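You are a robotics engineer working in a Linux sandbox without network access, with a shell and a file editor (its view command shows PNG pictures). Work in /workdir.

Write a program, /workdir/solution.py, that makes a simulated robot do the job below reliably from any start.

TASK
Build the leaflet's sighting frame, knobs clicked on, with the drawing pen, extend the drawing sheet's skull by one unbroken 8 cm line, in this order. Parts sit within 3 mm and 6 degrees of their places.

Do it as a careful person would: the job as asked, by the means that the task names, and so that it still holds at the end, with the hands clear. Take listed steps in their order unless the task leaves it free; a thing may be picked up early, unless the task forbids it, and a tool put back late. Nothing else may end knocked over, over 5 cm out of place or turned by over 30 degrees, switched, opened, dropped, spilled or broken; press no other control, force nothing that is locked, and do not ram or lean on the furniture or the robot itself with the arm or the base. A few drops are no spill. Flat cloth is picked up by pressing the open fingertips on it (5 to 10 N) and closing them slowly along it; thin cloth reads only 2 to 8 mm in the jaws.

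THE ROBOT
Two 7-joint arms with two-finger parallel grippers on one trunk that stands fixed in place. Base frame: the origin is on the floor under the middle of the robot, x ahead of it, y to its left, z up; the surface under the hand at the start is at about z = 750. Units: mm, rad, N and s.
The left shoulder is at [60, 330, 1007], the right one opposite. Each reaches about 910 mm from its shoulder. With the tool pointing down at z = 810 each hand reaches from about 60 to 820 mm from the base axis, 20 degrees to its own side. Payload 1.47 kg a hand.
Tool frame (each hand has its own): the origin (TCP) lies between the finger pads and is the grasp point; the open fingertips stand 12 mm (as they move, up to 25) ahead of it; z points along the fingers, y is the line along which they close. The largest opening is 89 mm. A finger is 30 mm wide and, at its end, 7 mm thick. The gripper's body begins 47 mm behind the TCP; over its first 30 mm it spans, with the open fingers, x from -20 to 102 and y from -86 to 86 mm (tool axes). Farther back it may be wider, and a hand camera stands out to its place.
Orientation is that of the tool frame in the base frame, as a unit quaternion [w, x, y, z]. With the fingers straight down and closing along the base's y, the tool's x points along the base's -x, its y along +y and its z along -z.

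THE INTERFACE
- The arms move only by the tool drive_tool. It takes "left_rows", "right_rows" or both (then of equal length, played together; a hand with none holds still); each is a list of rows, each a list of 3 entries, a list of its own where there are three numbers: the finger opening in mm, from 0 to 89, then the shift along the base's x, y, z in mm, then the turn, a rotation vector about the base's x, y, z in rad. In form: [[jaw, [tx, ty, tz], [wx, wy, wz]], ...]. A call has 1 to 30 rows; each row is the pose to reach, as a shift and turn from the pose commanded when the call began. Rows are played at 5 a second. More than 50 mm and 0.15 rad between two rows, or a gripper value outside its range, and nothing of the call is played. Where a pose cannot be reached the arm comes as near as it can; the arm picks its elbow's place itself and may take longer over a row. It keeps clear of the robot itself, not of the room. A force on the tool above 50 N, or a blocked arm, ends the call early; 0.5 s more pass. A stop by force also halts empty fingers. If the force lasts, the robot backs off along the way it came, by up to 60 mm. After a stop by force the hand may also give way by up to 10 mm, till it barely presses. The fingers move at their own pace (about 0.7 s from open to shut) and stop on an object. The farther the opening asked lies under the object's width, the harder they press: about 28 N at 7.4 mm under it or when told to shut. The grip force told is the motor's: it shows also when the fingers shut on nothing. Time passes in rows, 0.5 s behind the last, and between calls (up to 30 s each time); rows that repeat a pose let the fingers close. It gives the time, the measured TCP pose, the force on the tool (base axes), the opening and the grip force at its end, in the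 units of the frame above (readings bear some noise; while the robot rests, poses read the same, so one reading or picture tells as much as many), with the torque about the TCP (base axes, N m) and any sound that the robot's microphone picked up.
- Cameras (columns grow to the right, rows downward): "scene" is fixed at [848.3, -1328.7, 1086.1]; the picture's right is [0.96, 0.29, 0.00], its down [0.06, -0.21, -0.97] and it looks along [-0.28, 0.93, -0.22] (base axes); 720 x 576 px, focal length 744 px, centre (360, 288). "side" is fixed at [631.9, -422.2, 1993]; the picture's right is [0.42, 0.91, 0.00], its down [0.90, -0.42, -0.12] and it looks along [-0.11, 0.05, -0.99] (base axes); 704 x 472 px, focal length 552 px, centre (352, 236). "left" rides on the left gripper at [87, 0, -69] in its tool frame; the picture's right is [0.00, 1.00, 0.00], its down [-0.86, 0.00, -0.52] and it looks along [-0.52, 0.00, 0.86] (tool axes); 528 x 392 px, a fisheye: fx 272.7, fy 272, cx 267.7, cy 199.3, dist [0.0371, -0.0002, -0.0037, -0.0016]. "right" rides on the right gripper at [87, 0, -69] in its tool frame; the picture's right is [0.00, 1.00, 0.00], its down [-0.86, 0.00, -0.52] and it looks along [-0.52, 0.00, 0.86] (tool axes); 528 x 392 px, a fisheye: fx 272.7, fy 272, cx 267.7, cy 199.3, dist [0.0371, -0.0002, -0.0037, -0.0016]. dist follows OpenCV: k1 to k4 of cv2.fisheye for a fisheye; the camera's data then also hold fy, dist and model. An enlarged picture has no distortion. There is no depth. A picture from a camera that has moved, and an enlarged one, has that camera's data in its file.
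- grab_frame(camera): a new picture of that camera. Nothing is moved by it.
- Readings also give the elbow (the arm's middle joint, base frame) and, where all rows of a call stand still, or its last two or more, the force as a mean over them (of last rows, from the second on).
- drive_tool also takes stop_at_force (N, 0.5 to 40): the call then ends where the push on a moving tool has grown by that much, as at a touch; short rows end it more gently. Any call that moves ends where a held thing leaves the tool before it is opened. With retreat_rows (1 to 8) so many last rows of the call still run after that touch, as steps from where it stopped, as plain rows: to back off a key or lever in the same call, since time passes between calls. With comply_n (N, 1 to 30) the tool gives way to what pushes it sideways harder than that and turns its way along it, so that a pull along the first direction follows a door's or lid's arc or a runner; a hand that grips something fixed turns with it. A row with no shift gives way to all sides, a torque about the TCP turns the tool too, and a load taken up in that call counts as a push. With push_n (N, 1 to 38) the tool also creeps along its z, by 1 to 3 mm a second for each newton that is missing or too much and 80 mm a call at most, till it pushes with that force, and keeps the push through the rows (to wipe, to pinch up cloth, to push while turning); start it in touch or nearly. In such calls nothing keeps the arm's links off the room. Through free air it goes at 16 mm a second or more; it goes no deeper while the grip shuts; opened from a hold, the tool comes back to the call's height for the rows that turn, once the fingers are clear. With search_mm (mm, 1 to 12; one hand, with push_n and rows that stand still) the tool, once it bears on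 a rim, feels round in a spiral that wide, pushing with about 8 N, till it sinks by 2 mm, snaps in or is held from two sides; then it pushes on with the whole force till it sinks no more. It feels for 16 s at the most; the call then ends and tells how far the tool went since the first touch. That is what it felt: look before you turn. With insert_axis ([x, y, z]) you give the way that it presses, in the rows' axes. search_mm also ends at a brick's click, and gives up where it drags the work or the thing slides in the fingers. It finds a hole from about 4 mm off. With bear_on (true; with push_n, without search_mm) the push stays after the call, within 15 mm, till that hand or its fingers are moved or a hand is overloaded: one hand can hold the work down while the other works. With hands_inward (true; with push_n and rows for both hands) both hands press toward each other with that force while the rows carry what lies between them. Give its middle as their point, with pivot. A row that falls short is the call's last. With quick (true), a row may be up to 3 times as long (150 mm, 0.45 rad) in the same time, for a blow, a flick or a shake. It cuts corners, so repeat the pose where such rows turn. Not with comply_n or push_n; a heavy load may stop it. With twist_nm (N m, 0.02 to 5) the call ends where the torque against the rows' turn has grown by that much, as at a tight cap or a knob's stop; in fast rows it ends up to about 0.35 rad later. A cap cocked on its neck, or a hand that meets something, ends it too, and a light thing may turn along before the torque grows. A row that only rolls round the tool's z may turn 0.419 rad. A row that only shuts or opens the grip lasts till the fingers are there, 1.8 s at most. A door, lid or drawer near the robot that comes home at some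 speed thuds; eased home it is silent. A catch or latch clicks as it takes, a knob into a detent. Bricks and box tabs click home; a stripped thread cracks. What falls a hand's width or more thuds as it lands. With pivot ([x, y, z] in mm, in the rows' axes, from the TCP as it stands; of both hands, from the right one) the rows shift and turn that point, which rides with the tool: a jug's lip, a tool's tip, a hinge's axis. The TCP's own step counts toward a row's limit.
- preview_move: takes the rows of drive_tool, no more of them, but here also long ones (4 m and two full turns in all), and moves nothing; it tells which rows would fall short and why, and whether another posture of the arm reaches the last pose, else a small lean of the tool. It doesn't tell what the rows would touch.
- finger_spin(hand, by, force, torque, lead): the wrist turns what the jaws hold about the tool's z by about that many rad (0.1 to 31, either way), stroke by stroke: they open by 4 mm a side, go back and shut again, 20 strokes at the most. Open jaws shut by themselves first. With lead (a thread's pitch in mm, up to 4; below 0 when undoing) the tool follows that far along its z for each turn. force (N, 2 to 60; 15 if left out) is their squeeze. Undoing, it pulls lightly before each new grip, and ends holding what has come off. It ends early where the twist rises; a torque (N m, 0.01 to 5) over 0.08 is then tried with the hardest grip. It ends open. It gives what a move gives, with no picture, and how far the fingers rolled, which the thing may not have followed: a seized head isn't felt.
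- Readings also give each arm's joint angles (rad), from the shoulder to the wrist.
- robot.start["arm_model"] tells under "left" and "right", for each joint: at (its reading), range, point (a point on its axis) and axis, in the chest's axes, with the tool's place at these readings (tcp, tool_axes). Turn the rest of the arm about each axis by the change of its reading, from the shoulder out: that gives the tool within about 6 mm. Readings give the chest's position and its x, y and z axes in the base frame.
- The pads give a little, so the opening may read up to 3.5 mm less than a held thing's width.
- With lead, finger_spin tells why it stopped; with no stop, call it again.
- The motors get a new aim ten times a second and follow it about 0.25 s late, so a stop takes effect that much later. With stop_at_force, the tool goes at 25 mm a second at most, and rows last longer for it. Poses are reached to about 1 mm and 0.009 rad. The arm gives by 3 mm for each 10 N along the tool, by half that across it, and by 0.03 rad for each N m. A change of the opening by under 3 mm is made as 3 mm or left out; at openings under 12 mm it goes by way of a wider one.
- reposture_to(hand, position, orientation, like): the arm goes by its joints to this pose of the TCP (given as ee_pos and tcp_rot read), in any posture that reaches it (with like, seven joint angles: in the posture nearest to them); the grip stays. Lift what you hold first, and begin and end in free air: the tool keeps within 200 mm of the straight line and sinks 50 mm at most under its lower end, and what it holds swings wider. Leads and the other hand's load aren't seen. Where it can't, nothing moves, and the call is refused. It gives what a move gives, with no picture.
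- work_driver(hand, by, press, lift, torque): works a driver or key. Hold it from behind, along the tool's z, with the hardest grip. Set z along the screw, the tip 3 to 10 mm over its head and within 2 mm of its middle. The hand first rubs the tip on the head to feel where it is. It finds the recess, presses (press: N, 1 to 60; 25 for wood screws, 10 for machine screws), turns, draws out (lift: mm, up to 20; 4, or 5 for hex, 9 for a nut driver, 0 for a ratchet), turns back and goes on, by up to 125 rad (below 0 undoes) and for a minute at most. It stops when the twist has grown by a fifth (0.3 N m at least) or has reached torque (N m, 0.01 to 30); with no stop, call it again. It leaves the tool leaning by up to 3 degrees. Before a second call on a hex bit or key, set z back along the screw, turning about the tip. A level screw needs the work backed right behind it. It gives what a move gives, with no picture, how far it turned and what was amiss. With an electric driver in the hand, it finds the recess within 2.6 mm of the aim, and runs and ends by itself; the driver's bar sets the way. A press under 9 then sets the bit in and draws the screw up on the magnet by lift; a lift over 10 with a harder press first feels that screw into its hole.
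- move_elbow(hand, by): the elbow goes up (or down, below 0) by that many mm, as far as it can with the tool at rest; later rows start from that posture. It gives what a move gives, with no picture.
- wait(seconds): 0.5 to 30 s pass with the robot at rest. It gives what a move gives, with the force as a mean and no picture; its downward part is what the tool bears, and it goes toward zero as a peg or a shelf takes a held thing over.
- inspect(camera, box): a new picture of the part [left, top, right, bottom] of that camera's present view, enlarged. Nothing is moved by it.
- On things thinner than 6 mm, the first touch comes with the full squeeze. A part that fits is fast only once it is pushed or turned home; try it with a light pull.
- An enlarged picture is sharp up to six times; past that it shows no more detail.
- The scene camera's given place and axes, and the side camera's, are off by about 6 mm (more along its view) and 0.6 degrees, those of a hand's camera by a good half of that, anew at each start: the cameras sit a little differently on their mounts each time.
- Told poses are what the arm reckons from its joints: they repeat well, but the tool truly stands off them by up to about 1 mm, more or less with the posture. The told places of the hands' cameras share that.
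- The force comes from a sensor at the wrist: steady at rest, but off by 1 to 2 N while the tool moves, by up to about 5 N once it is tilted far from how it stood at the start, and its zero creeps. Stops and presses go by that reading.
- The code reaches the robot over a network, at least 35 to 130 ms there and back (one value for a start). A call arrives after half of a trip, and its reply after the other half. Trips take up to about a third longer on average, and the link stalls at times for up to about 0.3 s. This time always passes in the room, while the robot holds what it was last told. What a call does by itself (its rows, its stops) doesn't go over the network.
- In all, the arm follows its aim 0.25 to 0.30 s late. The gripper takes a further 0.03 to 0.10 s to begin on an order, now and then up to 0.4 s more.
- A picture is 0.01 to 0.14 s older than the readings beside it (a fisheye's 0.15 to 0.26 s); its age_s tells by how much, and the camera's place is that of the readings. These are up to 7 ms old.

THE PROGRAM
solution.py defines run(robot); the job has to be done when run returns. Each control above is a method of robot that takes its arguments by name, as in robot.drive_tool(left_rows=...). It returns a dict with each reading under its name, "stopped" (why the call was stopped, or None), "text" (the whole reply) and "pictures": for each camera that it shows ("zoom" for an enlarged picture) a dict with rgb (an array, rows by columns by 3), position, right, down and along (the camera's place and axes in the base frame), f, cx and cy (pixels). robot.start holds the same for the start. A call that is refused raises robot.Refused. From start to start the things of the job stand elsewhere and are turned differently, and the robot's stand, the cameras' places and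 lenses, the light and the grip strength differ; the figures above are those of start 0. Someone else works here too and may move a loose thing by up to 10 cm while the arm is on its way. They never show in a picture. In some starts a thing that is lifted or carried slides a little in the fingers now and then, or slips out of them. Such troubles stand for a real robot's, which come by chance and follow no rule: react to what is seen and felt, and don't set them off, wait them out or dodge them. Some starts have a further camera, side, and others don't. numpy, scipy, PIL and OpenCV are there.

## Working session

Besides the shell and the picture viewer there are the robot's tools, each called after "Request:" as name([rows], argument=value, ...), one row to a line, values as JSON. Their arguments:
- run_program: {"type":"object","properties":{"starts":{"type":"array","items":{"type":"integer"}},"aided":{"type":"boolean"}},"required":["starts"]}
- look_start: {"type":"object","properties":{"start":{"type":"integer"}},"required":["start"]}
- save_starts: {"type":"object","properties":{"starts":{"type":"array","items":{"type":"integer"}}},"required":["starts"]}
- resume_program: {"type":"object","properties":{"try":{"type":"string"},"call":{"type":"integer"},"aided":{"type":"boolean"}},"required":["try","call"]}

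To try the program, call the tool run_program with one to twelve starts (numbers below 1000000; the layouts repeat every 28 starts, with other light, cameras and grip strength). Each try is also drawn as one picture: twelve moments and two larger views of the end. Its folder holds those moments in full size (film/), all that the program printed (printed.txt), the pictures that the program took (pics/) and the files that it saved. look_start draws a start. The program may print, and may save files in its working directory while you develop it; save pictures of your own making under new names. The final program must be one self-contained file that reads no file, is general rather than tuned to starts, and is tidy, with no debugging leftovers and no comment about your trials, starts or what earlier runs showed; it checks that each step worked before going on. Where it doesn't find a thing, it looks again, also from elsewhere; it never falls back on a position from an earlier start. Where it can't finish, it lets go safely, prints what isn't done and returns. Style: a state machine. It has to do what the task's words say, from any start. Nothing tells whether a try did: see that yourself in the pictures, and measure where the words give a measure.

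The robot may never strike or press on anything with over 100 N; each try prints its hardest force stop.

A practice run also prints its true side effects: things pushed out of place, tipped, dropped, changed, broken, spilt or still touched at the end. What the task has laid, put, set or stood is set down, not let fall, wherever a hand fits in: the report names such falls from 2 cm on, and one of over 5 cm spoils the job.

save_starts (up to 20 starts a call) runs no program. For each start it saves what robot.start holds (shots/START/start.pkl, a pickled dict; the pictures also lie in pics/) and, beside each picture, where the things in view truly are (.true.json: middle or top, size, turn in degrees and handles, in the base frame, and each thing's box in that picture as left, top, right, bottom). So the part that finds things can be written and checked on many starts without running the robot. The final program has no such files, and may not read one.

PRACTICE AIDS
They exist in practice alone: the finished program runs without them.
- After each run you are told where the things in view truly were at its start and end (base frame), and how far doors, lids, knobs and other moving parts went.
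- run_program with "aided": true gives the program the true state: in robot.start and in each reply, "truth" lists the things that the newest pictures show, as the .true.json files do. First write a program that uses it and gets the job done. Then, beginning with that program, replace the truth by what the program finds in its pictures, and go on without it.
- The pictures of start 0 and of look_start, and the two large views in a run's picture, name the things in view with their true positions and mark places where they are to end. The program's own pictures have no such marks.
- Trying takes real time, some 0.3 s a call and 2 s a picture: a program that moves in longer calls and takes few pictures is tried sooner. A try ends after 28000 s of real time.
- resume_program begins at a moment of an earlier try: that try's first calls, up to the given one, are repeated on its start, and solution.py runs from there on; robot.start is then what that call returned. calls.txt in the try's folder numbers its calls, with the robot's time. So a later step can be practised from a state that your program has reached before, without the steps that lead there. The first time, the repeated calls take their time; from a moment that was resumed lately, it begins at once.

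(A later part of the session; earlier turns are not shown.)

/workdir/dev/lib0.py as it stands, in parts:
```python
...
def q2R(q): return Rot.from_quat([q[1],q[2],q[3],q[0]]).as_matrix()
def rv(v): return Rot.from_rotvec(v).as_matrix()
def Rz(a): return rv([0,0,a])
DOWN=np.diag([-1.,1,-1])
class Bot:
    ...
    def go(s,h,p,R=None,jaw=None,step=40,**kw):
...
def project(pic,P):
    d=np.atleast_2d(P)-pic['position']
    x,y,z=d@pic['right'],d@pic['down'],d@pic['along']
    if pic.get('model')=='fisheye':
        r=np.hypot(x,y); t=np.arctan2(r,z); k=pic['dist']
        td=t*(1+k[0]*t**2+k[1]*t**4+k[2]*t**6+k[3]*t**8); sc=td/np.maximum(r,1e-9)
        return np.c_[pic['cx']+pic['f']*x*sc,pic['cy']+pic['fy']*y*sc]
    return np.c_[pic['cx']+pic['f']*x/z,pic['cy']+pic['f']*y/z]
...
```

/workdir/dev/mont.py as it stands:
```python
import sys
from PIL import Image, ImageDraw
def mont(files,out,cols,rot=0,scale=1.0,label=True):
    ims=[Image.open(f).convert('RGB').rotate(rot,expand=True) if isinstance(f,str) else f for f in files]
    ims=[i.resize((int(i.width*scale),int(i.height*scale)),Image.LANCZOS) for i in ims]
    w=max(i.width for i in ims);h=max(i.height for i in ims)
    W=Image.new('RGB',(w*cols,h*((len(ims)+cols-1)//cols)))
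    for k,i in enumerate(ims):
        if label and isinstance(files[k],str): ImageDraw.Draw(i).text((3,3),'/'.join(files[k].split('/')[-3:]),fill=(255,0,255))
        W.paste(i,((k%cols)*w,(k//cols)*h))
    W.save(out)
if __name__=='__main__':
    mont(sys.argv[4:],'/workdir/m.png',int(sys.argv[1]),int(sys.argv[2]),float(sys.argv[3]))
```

View /workdir/m1.png

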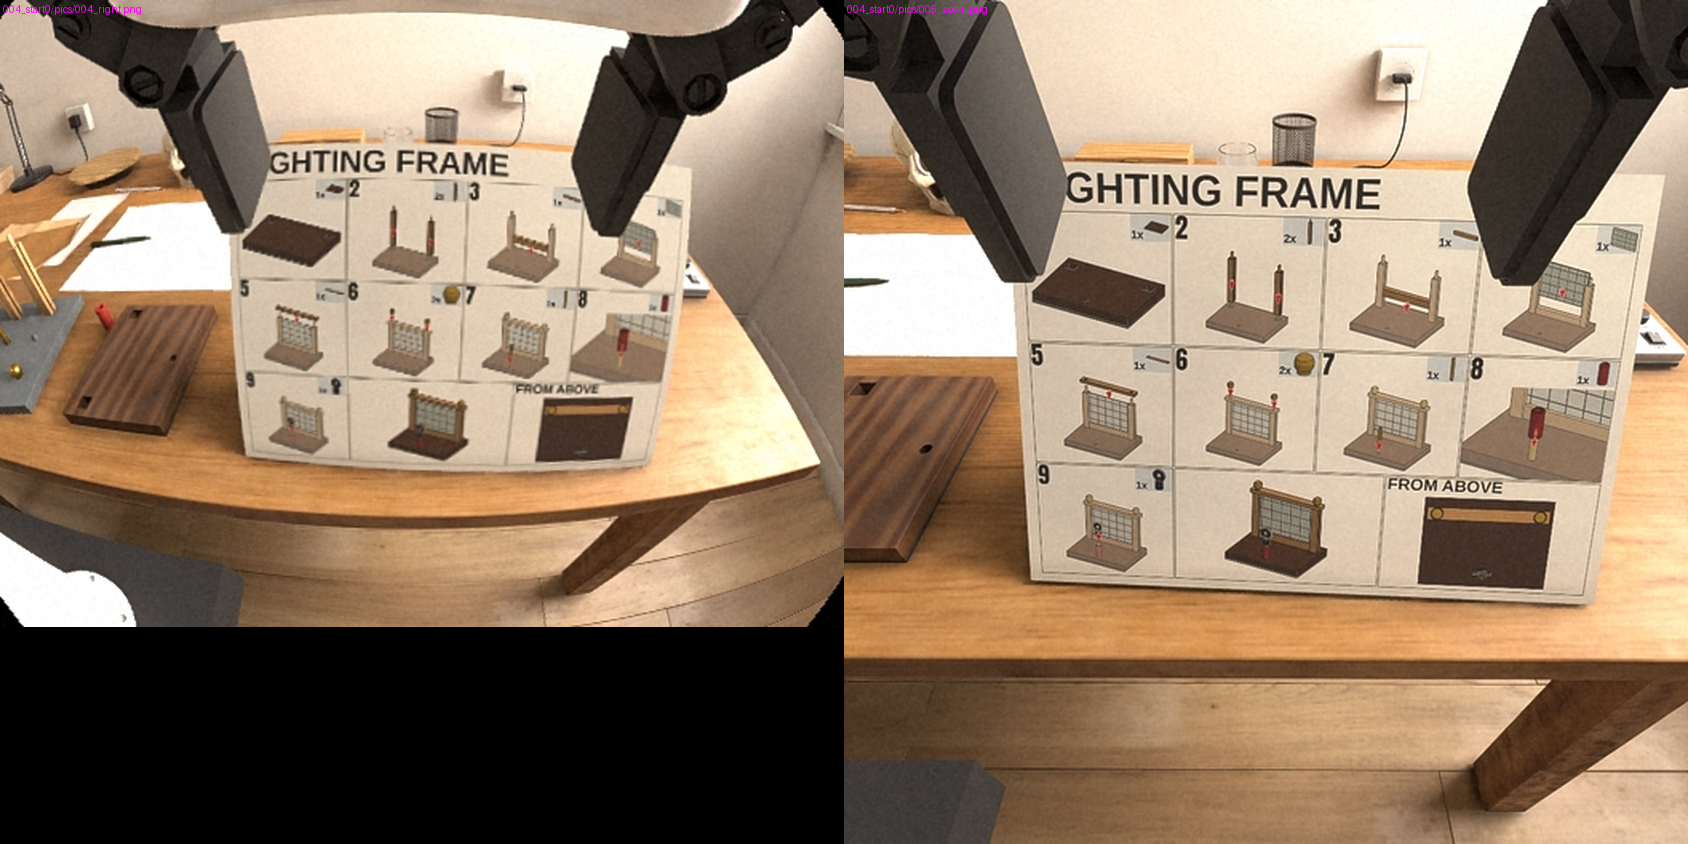

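View /workdir/m.png

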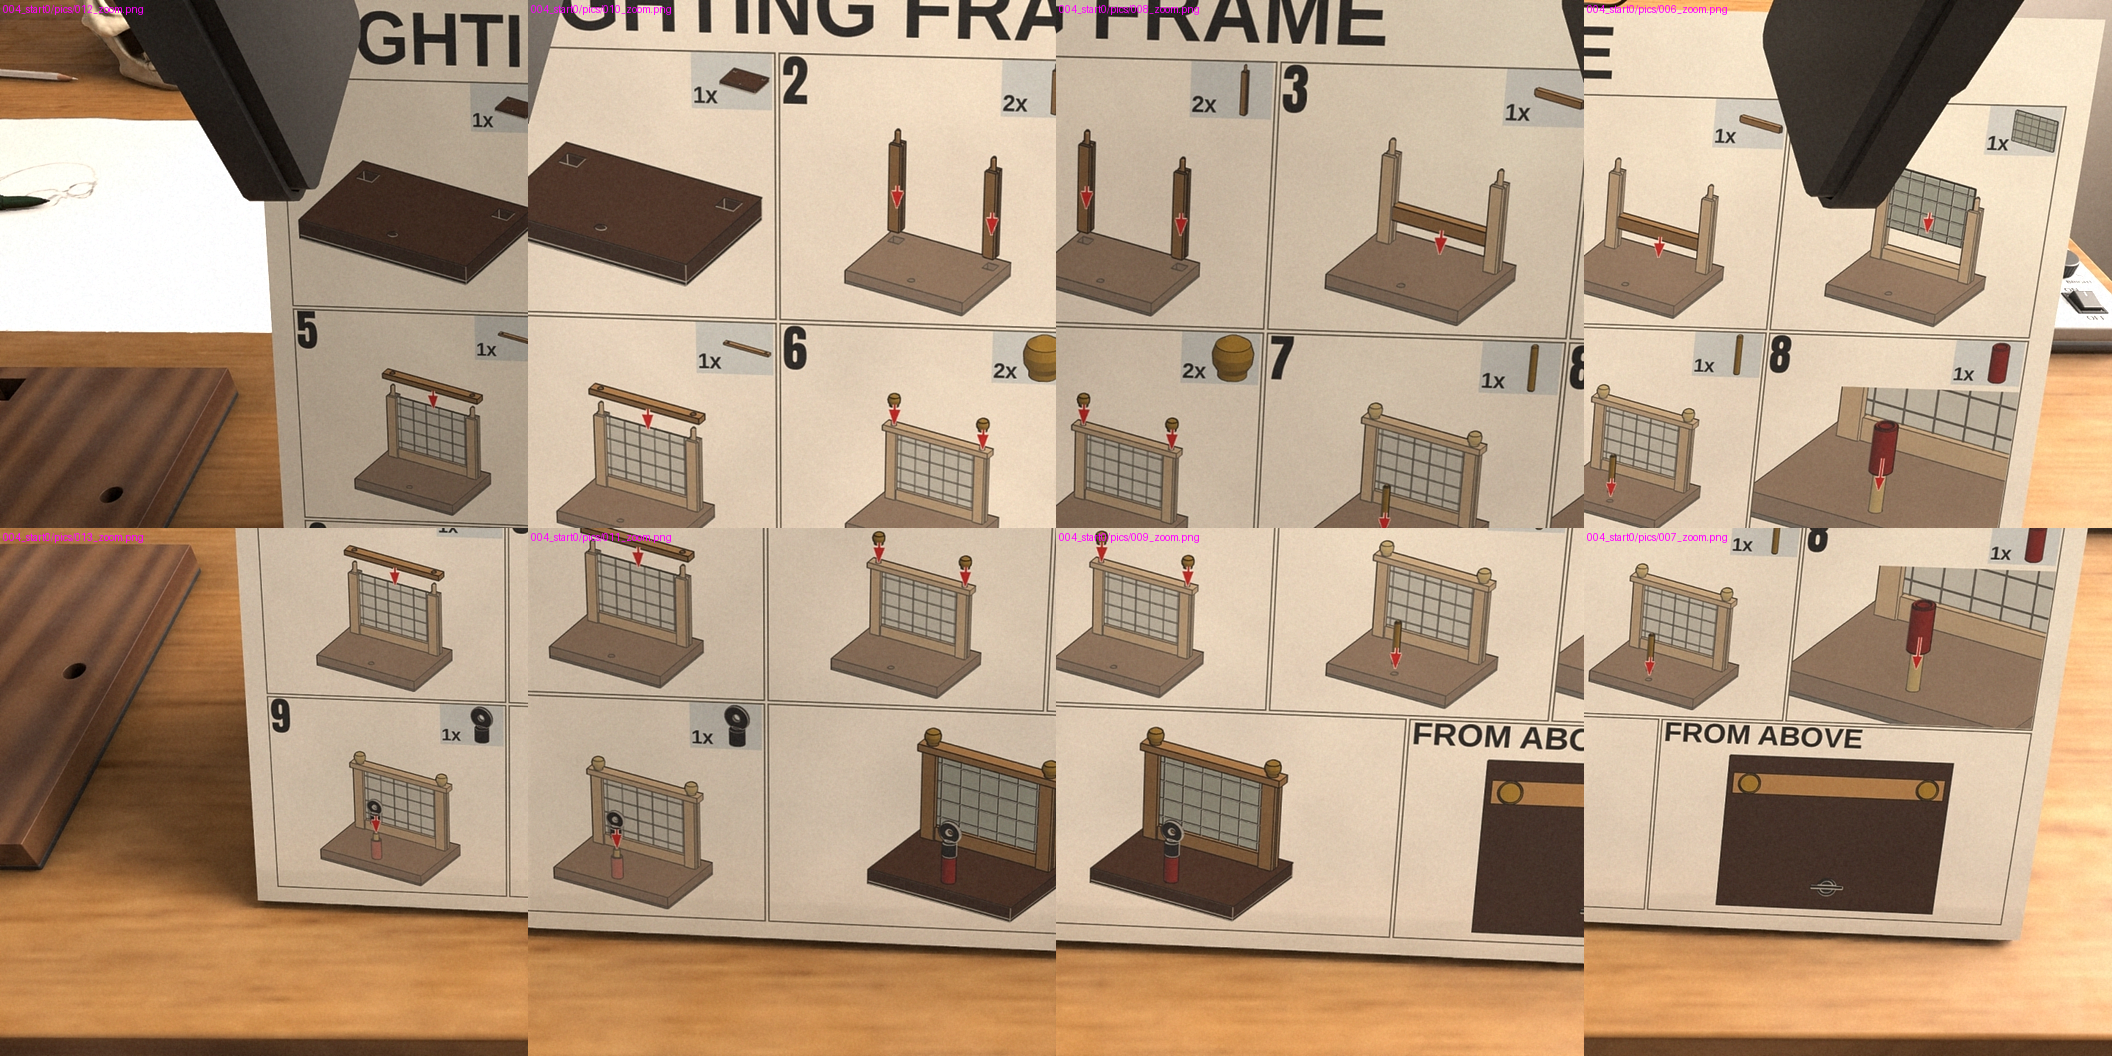

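```bash
cd /workdir; cat >> dev/lib0.py <<'E'
CAM=np.array([87.,0,-69]); CAMDIR=np.array([-0.5186,0,0.855])
def look(b,h,P,dist,yaw=0,pitch=0):
    R=Rz(yaw)@rv([0,-pitch,0])@DOWN
    p=np.array(P,float)-R@CAMDIR*dist-R@CAM
    r=b.go(h,p,R)
    print('look',h,P,p.round(),r[h+'_ee_pos'],r[h+'_joint angles'])
    return b.r.grab_frame(camera=h)['pictures'][h]
def zoomd(b,cam,pic,P,mm):
    d=np.linalg.norm(np.array(P)-pic['position'])
    u,v=project(pic,P)[0]; half=max(44,272.7*mm/d)
    box=[int(max(0,u-half)),int(max(0,v-half)),int(min(528,u+half)),int(min(392,v+half))]
    return b.r.inspect(camera=cam,box=box)
E
cat dev/lib0.py > solution.py; cat >> solution.py <<'E'
def run(robot):
    b=Bot(robot)
    b.go('right',[385,-400,1150])
    T={}
    for t in robot.start['truth']:
        T.setdefault(t['name'],[]).append(np.array(t['centre']))
    print(T)
    pic=look(b,'left',[400,60,800],330)
    for n in ['bottom rail','top rail','grid pane','peep sight','sight rod','post knob']:
        zoomd(b,'left',pic,T[n][0],95 if 'rail' in n or 'pane' in n else 30)
    zoomd(b,'left',pic,[463,27,890],30)
    zoomd(b,'left',pic,[463,27,790],30)
    pic=look(b,'left',[463,27,860],230,yaw=-1.3,pitch=0.3)
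    zoomd(b,'left',pic,[463,27,890],30)
    zoomd(b,'left',pic,[463,27,790],30)
    zoomd(b,'left',pic,[422,238,850],30)
    pic=look(b,'left',[300,180,790],200,yaw=-1.3,pitch=0.0)
    zoomd(b,'left',pic,[290,218,778],30)
    zoomd(b,'left',pic,[318,70,778],30)
    zoomd(b,'left',pic,[353,230,780],30)
    b.go('left',[400,100,1050],DOWN)
    pic=look(b,'left',[720,-90,750],260,yaw=0,pitch=0.0)
    zoomd(b,'left',pic,[720,-90,750],110)
    zoomd(b,'left',pic,[735,-130,750],50)
    zoomd(b,'left',pic,[690,-16,758],40)
    b.go('left',[400,200,1050],DOWN)
    b.go('right',[385,-300,1050])
    pic=look(b,'right',[310,-235,772],170)
    zoomd(b,'right',pic,[310,-235,772],25)
    zoomd(b,'right',pic,[391,-340,772],25)
    pic=look(b,'right',[464,-183,790],170)
    zoomd(b,'right',pic,[464,-183,775],25)
E
```

```text
(no output)
```

Request:
run_program(starts=[0], aided=true)

```text
start 0: the program crashed; ended at 8 s after 16 calls; force stops 0; side effects: none; picture: runs/005_start0/film.png
truly, at the start (base frame, mm): frame base middle [391.0, -287.0, 761.0], turned 0.0 degrees; grooved post middle [463.0, 27.0, 836.0], turned -79.0 degrees; grooved post middle [477.0, -47.0, 836.0], turned -79.0 degrees; bottom rail middle [304.0, 144.0, 778.0], turned -79.0 degrees; grid pane middle [436.0, 164.0, 806.0], turned -79.0 degrees; top rail middle [370.0, 146.0, 780.0], turned -79.0 degrees; sight rod middle [402.0, 0.0, 790.0], turned -79.0 degrees; sight sleeve middle [464.0, -183.0, 770.0], turned -40.0 degrees; peep sight middle [305.0, 32.0, 792.0], turned -79.0 degrees; post knob middle [330.0, -24.0, 778.0], turned -79.0 degrees; post knob middle [341.0, -83.0, 778.0], turned -79.0 degrees; drawing pen middle [697.0, -75.0, 756.0], turned -173.0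 degrees; drawing sheet middle [700.0, -204.0, 750.0], its own corners [[552.0, 1.0, 750.0], [550.0, -410.0, 758.0], [848.0, -410.0, 754.0], [848.0, 10.0, 754.0]], 100% lying open; frame board middle [375.0, 66.0, 764.0], turned -79.0 degrees; pen cap middle [690.0, -16.0, 758.0], turned -173.0 degrees; brown wrapping paper middle [674.0, 253.0, 752.0], its own corners [[553.0, 365.0, 750.0], [608.0, 141.0, 752.0], [800.0, 129.0, 753.0], [740.0, 434.0, 756.0]], 100% lying open
truly, at the end (base frame, mm): frame base middle [391.0, -287.0, 761.0], turned 0.0 degrees; grooved post middle [463.0, 27.0, 836.0], turned -79.0 degrees; grooved post middle [477.0, -47.0, 836.0], turned -79.0 degrees; bottom rail middle [304.0, 144.0, 778.0], turned -79.0 degrees; grid pane middle [436.0, 164.0, 806.0], turned -79.0 degrees; top rail middle [370.0, 146.0, 780.0], turned -79.0 degrees; sight rod middle [402.0, 0.0, 790.0], turned -79.0 degrees; sight sleeve middle [464.0, -183.0, 770.0], turned -40.0 degrees; peep sight middle [305.0, 32.0, 792.0], turned -79.0 degrees; post knob middle [330.0, -24.0, 778.0], turned -79.0 degrees; post knob middle [341.0, -83.0, 778.0], turned -79.0 degrees; drawing pen middle [697.0, -75.0, 756.0], turned -173.0 degrees; drawing sheet middle [700.0, -204.0, 750.0], its own corners [[552.0, 1.0, 750.0], [550.0, -410.0, 758.0], [848.0, -410.0, 754.0], [848.0, 10.0, 754.0]], 100% lying open; frame board middle [375.0, 66.0, 764.0], turned -79.0 degrees; pen cap middle [690.0, -16.0, 758.0], turned -173.0 degrees; brown wrapping paper middle [674.0, 253.0, 752.0], its own corners [[553.0, 365.0, 750.0], [608.0, 141.0, 752.0], [800.0, 129.0, 753.0], [740.0, 434.0, 756.0]], 100% lying open
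{'frame base': [array([ 391., -287.,  761.])], 'grooved post': [array([463.,  27., 836.]), array([477., -47., 836.])], 'bottom rail': [array([304., 144., 778.])], 'grid pane': [array([436., 164., 806.])], 'top rail': [array([370., 146., 780.])], 'sight rod': [array([402.,   0., 790.])], 'sight sleeve': [array([ 464., -183.,  770.])], 'peep sight': [array([305.,  32., 792.])], 'post knob': [array([330., -24., 778.]), array([341., -83., 778.])], 'drawing pen': [array([697., -75., 756.])], 'drawing sheet': [array([ 700., -204.,  750.])], 'frame board': [array([375.,  66., 764.])], 'pen cap': [array([690., -16., 758.])], 'brown wrapping paper': [array([674., 253., 752.])]}
look left [400, 60, 800] [ 316.   60. 1013.] [315.7, 60.2, 1013.3] [0.208, -0.417, 0.517, 2.258, 0.211, 1.257, -2.52]
look left [463, 27, 860] [445.  93. 972.] [444.6, 94.0, 973.5] [2.264, -1.555, -1.077, 2.201, -1.281, 1.655, -3.061]
Traceback (most recent call last):
  File "solution.py", line 70, in run
    zoomd(b,'left',pic,[422,238,850],30)
    ~~~~~^^^^^^^^^^^^^^^^^^^^^^^^^^^^^^^
  File "solution.py", line 54, in zoomd
    return b.r.inspect(camera=cam,box=box)
           ~~~~~~~~~~~^^^^^^^^^^^^^^^^^^^^
Refused: -58 is not a number from 0 to 392
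```

```bash
cd /workdir; python3 dev/mont.py 4 180 1 runs/005_start0/pics/0{03,04,05,06,07,08,09,10,11,12,15,16}*.png 2>&1 | tail -1; ls runs/005_start0/pics/*.png;  python3 dev/mont.py 4 180 1 $(ls runs/005_start0/pics/*.png | tail -n +5)
```

```text
FileNotFoundError: [Errno 2] No such file or directory: 'runs/005_start0/pics/012*.png'
runs/005_start0/pics/000_left.png
runs/005_start0/pics/000_right.png
runs/005_start0/pics/000_scene.png
runs/005_start0/pics/000_side.png
runs/005_start0/pics/003_left.png
runs/005_start0/pics/004_zoom.png
runs/005_start0/pics/005_zoom.png
runs/005_start0/pics/006_zoom.png
runs/005_start0/pics/007_zoom.png
runs/005_start0/pics/008_zoom.png
runs/005_start0/pics/009_zoom.png
runs/005_start0/pics/010_zoom.png
runs/005_start0/pics/011_zoom.png
runs/005_start0/pics/014_left.png
runs/005_start0/pics/015_zoom.png
runs/005_start0/pics/016_zoom.png
```

View /workdir/m.png

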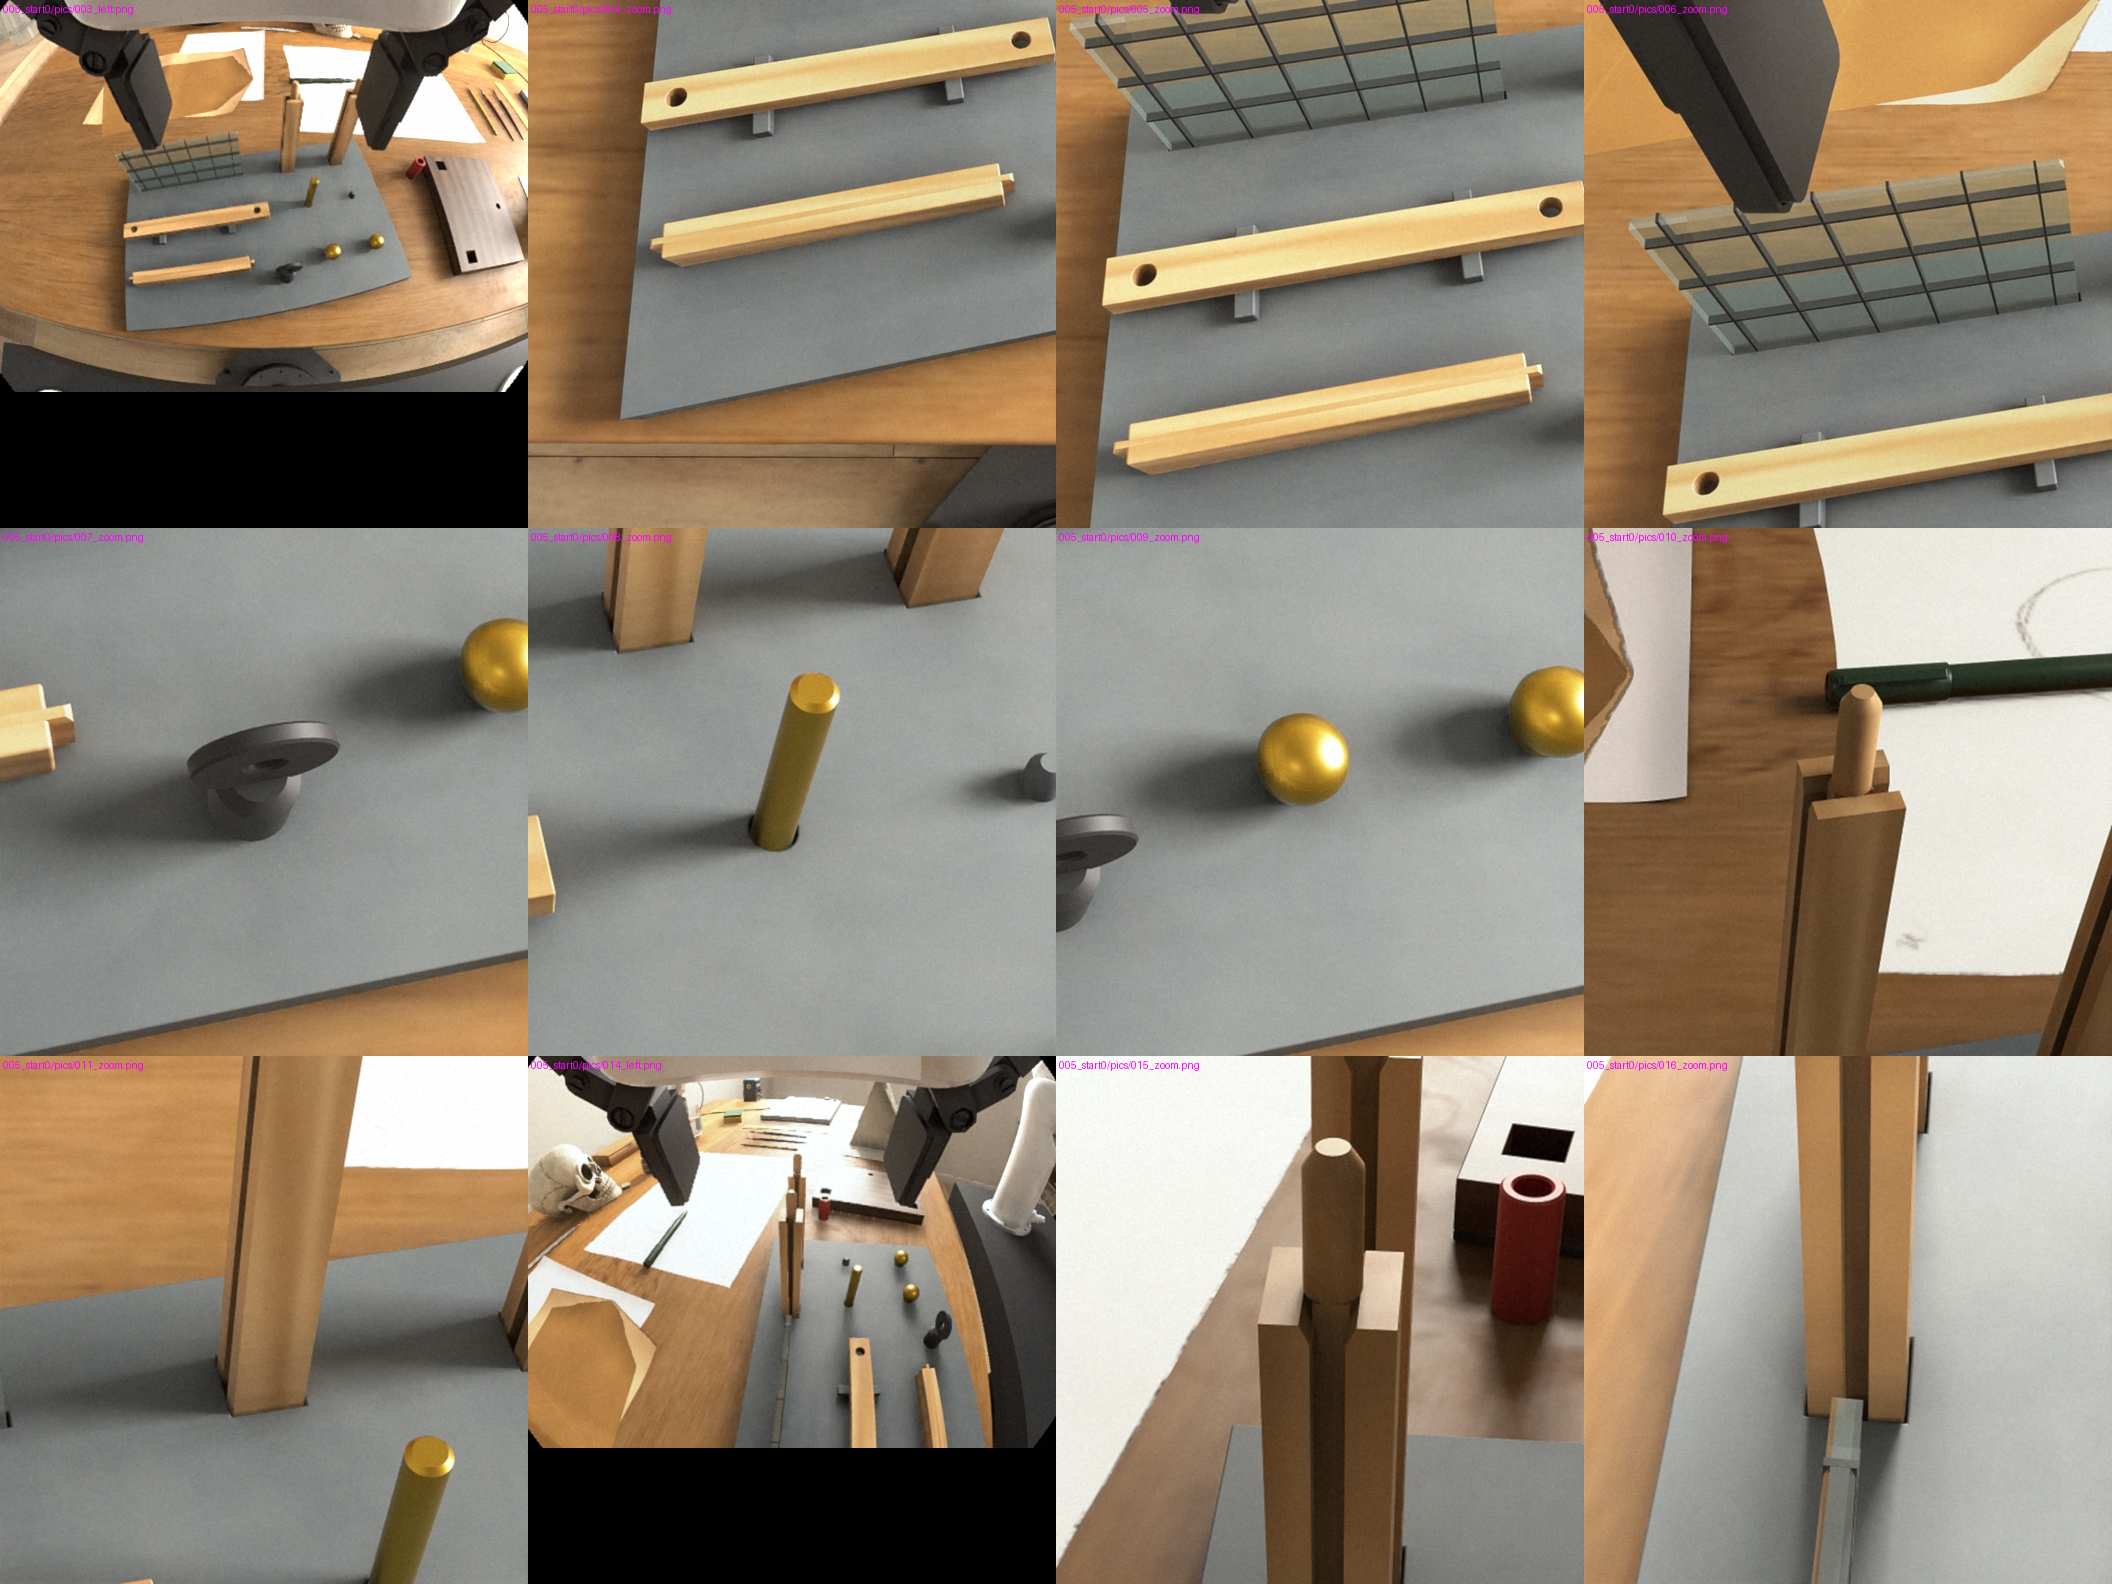

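```bash
cd /workdir; cat dev/lib0.py > solution.py; cat >> solution.py <<'E'
def run(robot):
    b=Bot(robot)
    b.go('right',[385,-400,1150])
    pic=look(b,'left',[720,-90,750],260,yaw=0,pitch=0.0)
    zoomd(b,'left',pic,[720,-90,750],110)
    zoomd(b,'left',pic,[715,-135,750],30)
    zoomd(b,'left',pic,[690,-16,758],40)
    b.go('left',[400,200,1050],DOWN)
    b.go('right',[385,-300,1050])
    pic=look(b,'right',[310,-235,772],170)
    zoomd(b,'right',pic,[310,-235,772],25)
    zoomd(b,'right',pic,[391,-340,772],25)
    pic=look(b,'right',[464,-183,790],170)
    zoomd(b,'right',pic,[464,-183,775],25)
    b.go('right',[500,-300,1050])
    pic=look(b,'right',[740,-110,750],300,yaw=0,pitch=-0.5)
    zoomd(b,'right',pic,[740,-110,750],70)
    b.go('right',[385,-300,1050],DOWN)
    pic=look(b,'right',[330,-24,778],260,yaw=0.9,pitch=0.6)
    zoomd(b,'right',pic,[330,-24,778],30)
    zoomd(b,'right',pic,[305,32,792],30)
E
```

```text
(no output)
```

Request:
run_program(starts=[0])

```text
start 0: the program ran to its end; ended at 23 s after 24 calls; force stops 0; side effects: none; picture: runs/006_start0/film.png
truly, at the start (base frame, mm): frame base middle [391.0, -287.0, 761.0], turned 0.0 degrees; grooved post middle [463.0, 27.0, 836.0], turned -79.0 degrees; grooved post middle [477.0, -47.0, 836.0], turned -79.0 degrees; bottom rail middle [304.0, 144.0, 778.0], turned -79.0 degrees; grid pane middle [436.0, 164.0, 806.0], turned -79.0 degrees; top rail middle [370.0, 146.0, 780.0], turned -79.0 degrees; sight rod middle [402.0, 0.0, 790.0], turned -79.0 degrees; sight sleeve middle [464.0, -183.0, 770.0], turned -40.0 degrees; peep sight middle [305.0, 32.0, 792.0], turned -79.0 degrees; post knob middle [330.0, -24.0, 778.0], turned -79.0 degrees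; post knob middle [341.0, -83.0, 778.0], turned -79.0 degrees; drawing pen middle [697.0, -75.0, 756.0], turned -173.0 degrees; drawing sheet middle [700.0, -204.0, 750.0], its own corners [[552.0, 1.0, 750.0], [550.0, -410.0, 758.0], [848.0, -410.0, 754.0], [848.0, 10.0, 754.0]], 100% lying open; frame board middle [375.0, 66.0, 764.0], turned -79.0 degrees; pen cap middle [690.0, -16.0, 758.0], turned -173.0 degrees; brown wrapping paper middle [674.0, 253.0, 752.0], its own corners [[553.0, 365.0, 750.0], [608.0, 141.0, 752.0], [800.0, 129.0, 753.0], [740.0, 434.0, 756.0]], 100% lying open
truly, at the end (base frame, mm): frame base middle [391.0, -287.0, 761.0], turned 0.0 degrees; grooved post middle [463.0, 27.0, 836.0], turned -79.0 degrees; grooved post middle [477.0, -47.0, 836.0], turned -79.0 degrees; bottom rail middle [304.0, 144.0, 778.0], turned -79.0 degrees; grid pane middle [436.0, 164.0, 806.0], turned -79.0 degrees; top rail middle [370.0, 146.0, 780.0], turned -79.0 degrees; sight rod middle [402.0, 0.0, 790.0], turned -79.0 degrees; sight sleeve middle [464.0, -183.0, 770.0], turned -40.0 degrees; peep sight middle [305.0, 32.0, 792.0], turned -79.0 degrees; post knob middle [330.0, -24.0, 778.0], turned -79.0 degrees; post knob middle [341.0, -83.0, 778.0], turned -79.0 degrees; drawing pen middle [697.0, -75.0, 756.0], turned -173.0 degrees; drawing sheet middle [700.0, -204.0, 750.0], its own corners [[552.0, 1.0, 750.0], [550.0, -410.0, 758.0], [848.0, -410.0, 754.0], [848.0, 10.0, 754.0]], 100% lying open; frame board middle [375.0, 66.0, 764.0], turned -79.0 degrees; frame leaflet middle [362.0, -680.0, 883.0], turned -92.0 degrees
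look left [720, -90, 750] [672. -90. 903.] [642.2, -57.9, 938.1] [0.524, 1.143, 0.354, 0.367, -0.323, 1.653, -2.494]
look right [310, -235, 772] [ 309. -235.  848.] [308.4, -234.8, 848.8] [1.22, -0.813, -0.93, 2.852, -0.759, 1.009, -2.194]
look right [464, -183, 790] [ 463. -183.  866.] [463.3, -182.4, 866.8] [1.981, -0.374, -1.59, 2.318, -0.492, 0.88, -2.423]
look right [740, -110, 750] [ 770. -110.  947.] [649.4, -193.3, 992.1] [3.063, -1.143, -1.726, 0.501, -1.089, 2.121, -2.642]
look right [330, -24, 778] [ 252. -123.  878.] [218.8, -321.0, 1034.4] [1.363, -1.946, -0.216, 2.772, -0.613, 1.976, -2.368]
```

```bash
cd /workdir; python3 dev/mont.py 4 180 1 $(ls runs/006_start0/pics/*.png | tail -n +5)
```

```text
(no output)
```

View /workdir/m.png

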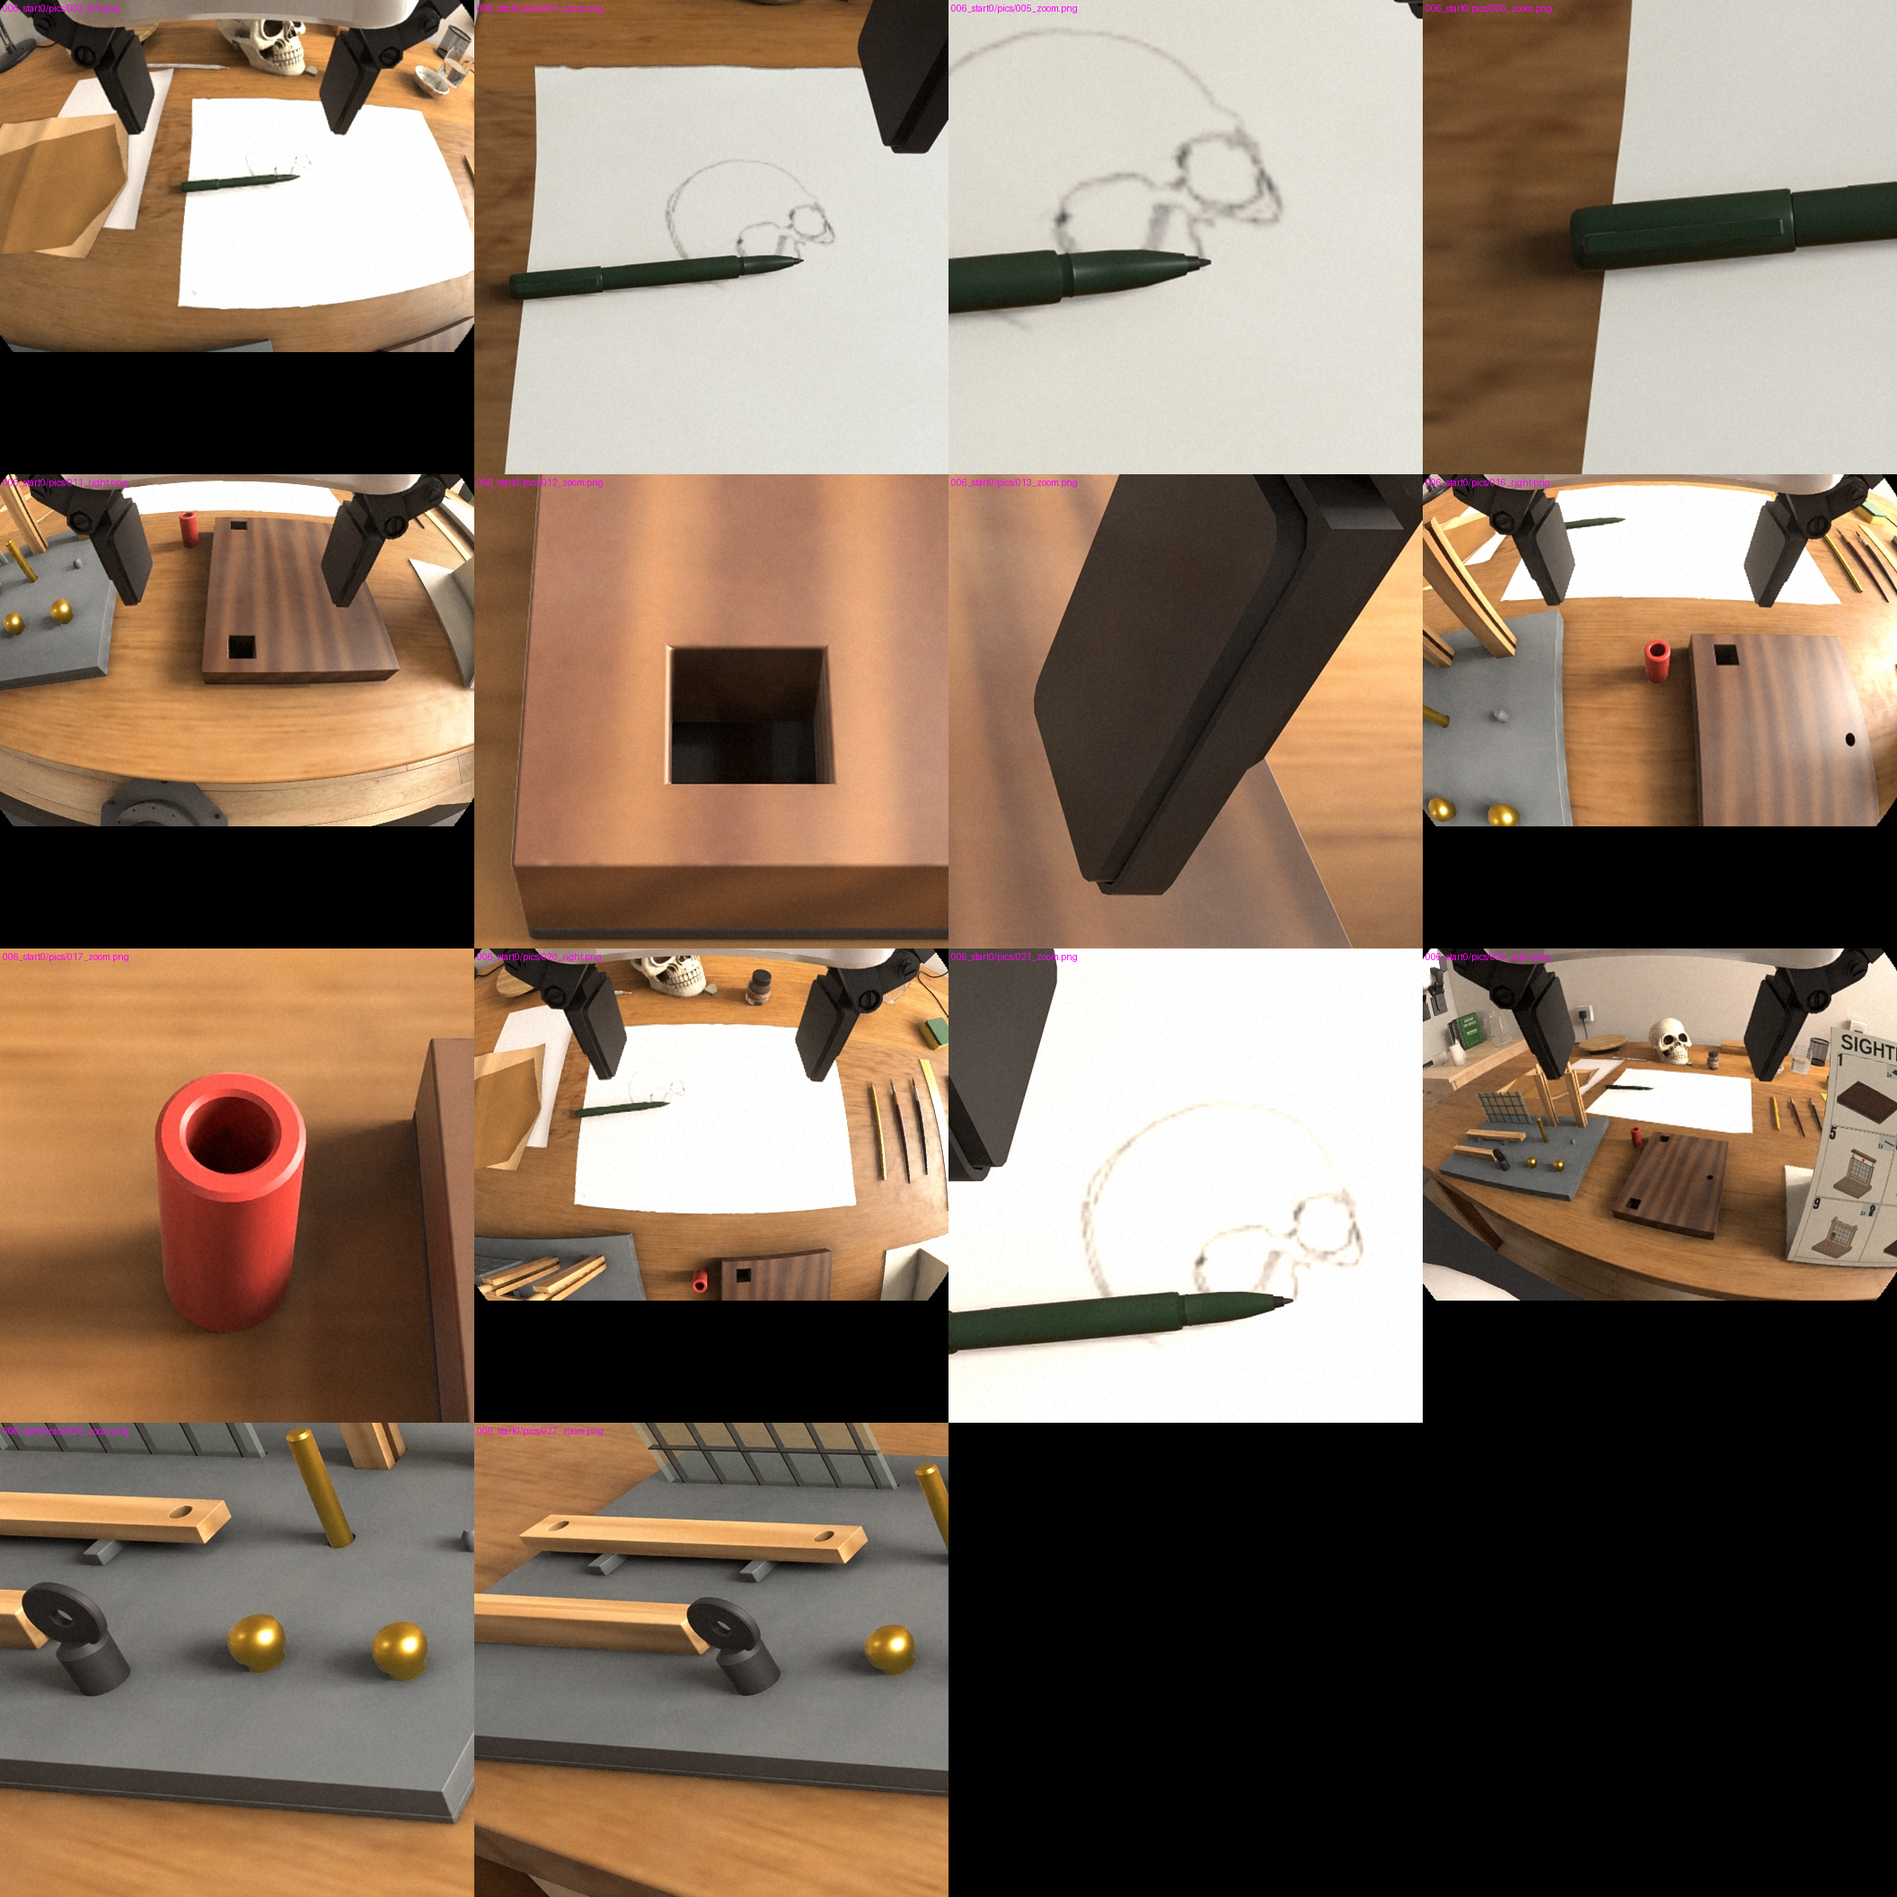

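```bash
cd /workdir; cat dev/lib0.py > solution.py; cat >> solution.py <<'E'
import pickle
def run(robot):
    b=Bot(robot)
    b.go('left',[400,330,1150])
    sc=robot.start['pictures']['scene']
    P=np.array([600,-420,1000.])
    d=P-sc['position']; a=np.arctan2(d[1],d[0])
    out=[]
    for yaw,jaw in ((a-np.pi/2,15),(a-np.pi,15),(a-np.pi,45),(a-np.pi,89)):
        b.go('right',P,Rz(yaw)@DOWN,jaw=jaw)
        r=robot.wait(seconds=1)
        u,v=project(sc,P+[0,0,120])[0]
        z=robot.inspect(camera='scene',box=[int(u-130),max(0,int(v-110)),int(u+130),int(v+110)])
        out.append((r['right_ee_pos'],r['right_tcp_rot'],r['right_gripper_width'],z['pictures']['zoom']))
        print(r['right_joint angles'],r['right_elbow'])
    pickle.dump(out,open('grip.pkl','wb'))
    r=robot.preview_move(right_rows=[[80,[0,200,0],[0,0,0]],[80,[0,600,0],[0,0,0]],[80,[-350,300,-150],[0,0,0]],[80,[-350,300,-150],[0,0,3]]])
    print(r)
E
```

```text
(no output)
```

Request:
run_program(starts=[0])

```text
start 0: the program ran to its end; ended at 17 s after 14 calls; force stops 0; side effects: none; picture: runs/007_start0/film.png
truly, at the start (base frame, mm): frame base middle [391.0, -287.0, 761.0], turned 0.0 degrees; grooved post middle [463.0, 27.0, 836.0], turned -79.0 degrees; grooved post middle [477.0, -47.0, 836.0], turned -79.0 degrees; bottom rail middle [304.0, 144.0, 778.0], turned -79.0 degrees; grid pane middle [436.0, 164.0, 806.0], turned -79.0 degrees; top rail middle [370.0, 146.0, 780.0], turned -79.0 degrees; sight rod middle [402.0, 0.0, 790.0], turned -79.0 degrees; sight sleeve middle [464.0, -183.0, 770.0], turned -40.0 degrees; peep sight middle [305.0, 32.0, 792.0], turned -79.0 degrees; post knob middle [330.0, -24.0, 778.0], turned -79.0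 degrees; post knob middle [341.0, -83.0, 778.0], turned -79.0 degrees; drawing pen middle [697.0, -75.0, 756.0], turned -173.0 degrees; drawing sheet middle [700.0, -204.0, 750.0], its own corners [[552.0, 1.0, 750.0], [550.0, -410.0, 758.0], [848.0, -410.0, 754.0], [848.0, 10.0, 754.0]], 100% lying open; frame board middle [375.0, 66.0, 764.0], turned -79.0 degrees; pen cap middle [690.0, -16.0, 758.0], turned -173.0 degrees; brown wrapping paper middle [674.0, 253.0, 752.0], its own corners [[553.0, 365.0, 750.0], [608.0, 141.0, 752.0], [800.0, 129.0, 753.0], [740.0, 434.0, 756.0]], 100% lying open
truly, at the end (base frame, mm): frame base middle [391.0, -287.0, 761.0], turned 0.0 degrees; grooved post middle [463.0, 27.0, 836.0], turned -79.0 degrees; grooved post middle [477.0, -47.0, 836.0], turned -79.0 degrees; bottom rail middle [304.0, 144.0, 778.0], turned -79.0 degrees; grid pane middle [436.0, 164.0, 806.0], turned -79.0 degrees; top rail middle [370.0, 146.0, 780.0], turned -79.0 degrees; sight rod middle [402.0, 0.0, 790.0], turned -79.0 degrees; sight sleeve middle [464.0, -183.0, 770.0], turned -40.0 degrees; peep sight middle [305.0, 32.0, 792.0], turned -79.0 degrees; post knob middle [330.0, -24.0, 778.0], turned -79.0 degrees; post knob middle [341.0, -83.0, 778.0], turned -79.0 degrees; drawing pen middle [697.0, -75.0, 756.0], turned -173.0 degrees; drawing sheet middle [700.0, -204.0, 750.0], its own corners [[552.0, 1.0, 750.0], [550.0, -410.0, 758.0], [848.0, -410.0, 754.0], [848.0, 10.0, 754.0]], 100% lying open; graphite pencil middle [666.0, -473.0, 754.0], turned -2.0 degrees; dip pen middle [665.0, -527.0, 754.0], turned 95.0 degrees; ink brush middle [675.0, -584.0, 754.0], turned -95.0 degrees
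[1.937, -0.813, -1.609, 1.588, -0.815, 1.529, -3.054] [185.9, -511.1, 1206.9]
[1.995, -0.583, -1.848, 1.604, -0.567, 1.395, -1.628] [177.0, -467.1, 1244.1]
[1.995, -0.583, -1.848, 1.604, -0.567, 1.395, -1.628] [177.0, -467.1, 1244.1]
[1.995, -0.583, -1.848, 1.604, -0.567, 1.395, -1.628] [177.0, -467.1, 1244.1]
{'stopped': None, 'text': 'right hand would fall short: row 2, 3 (row 2: joint 1 at its end (1 is at the shoulder); short by 178.0 mm and 0.0 rad; another posture of the arm reaches the last pose)', 'right hand would fall short': 'row 2, 3 (row 2: joint 1 at its end (1 is at the shoulder); short by 178.0 mm and 0.0 rad; another posture of the arm reaches the last pose)', 'pictures': {}}
```

```bash
cd /workdir; ls runs/007_start0; cat > dev/g.py <<'E'
import pickle,sys; sys.path.insert(0,'dev')
from lib0 import *
from mont import mont
out=pickle.load(open('runs/007_start0/grip.pkl','rb'))
ims=[]
for k,(p,q,w,pic) in enumerate(out):
    R=q2R(q); p=np.array(p)
    s=3.0
    a,z=np.meshgrid(np.arange(-130,130,1/s),np.arange(-260,50,1/s))
    ax=R[:,0] if k==0 else R[:,1]
    P=p+a.reshape(-1,1)*ax+z.reshape(-1,1)*R[:,2]
    uv=project(pic,P).astype(np.float32).reshape(*a.shape,2)
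    im=cv2.remap(pic['rgb'],uv[...,0],uv[...,1],cv2.INTER_CUBIC)
    for x in range(-120,130,20):
        cv2.line(im,(int((x+130)*s),0),(int((x+130)*s),im.shape[0]),(0,0,255) if x else (255,0,0),1); cv2.putText(im,str(x),(int((x+130)*s),12),0,.4,(0,0,0))
    for x in range(-260,50,20):
        cv2.line(im,(0,int((x+260)*s)),(im.shape[1],int((x+260)*s)),(0,0,255) if x else (255,0,0),1); cv2.putText(im,str(x),(0,int((x+260)*s)),0,.4,(0,0,0))
    ims.append(Image.fromarray(im))
mont([ims[0],ims[1],ims[3]],'m.png',3,scale=0.9)
E
python3 dev/g.py
```

```text
calls.txt
film
film.png
grip.pkl
pics
printed.txt
solution.py
```

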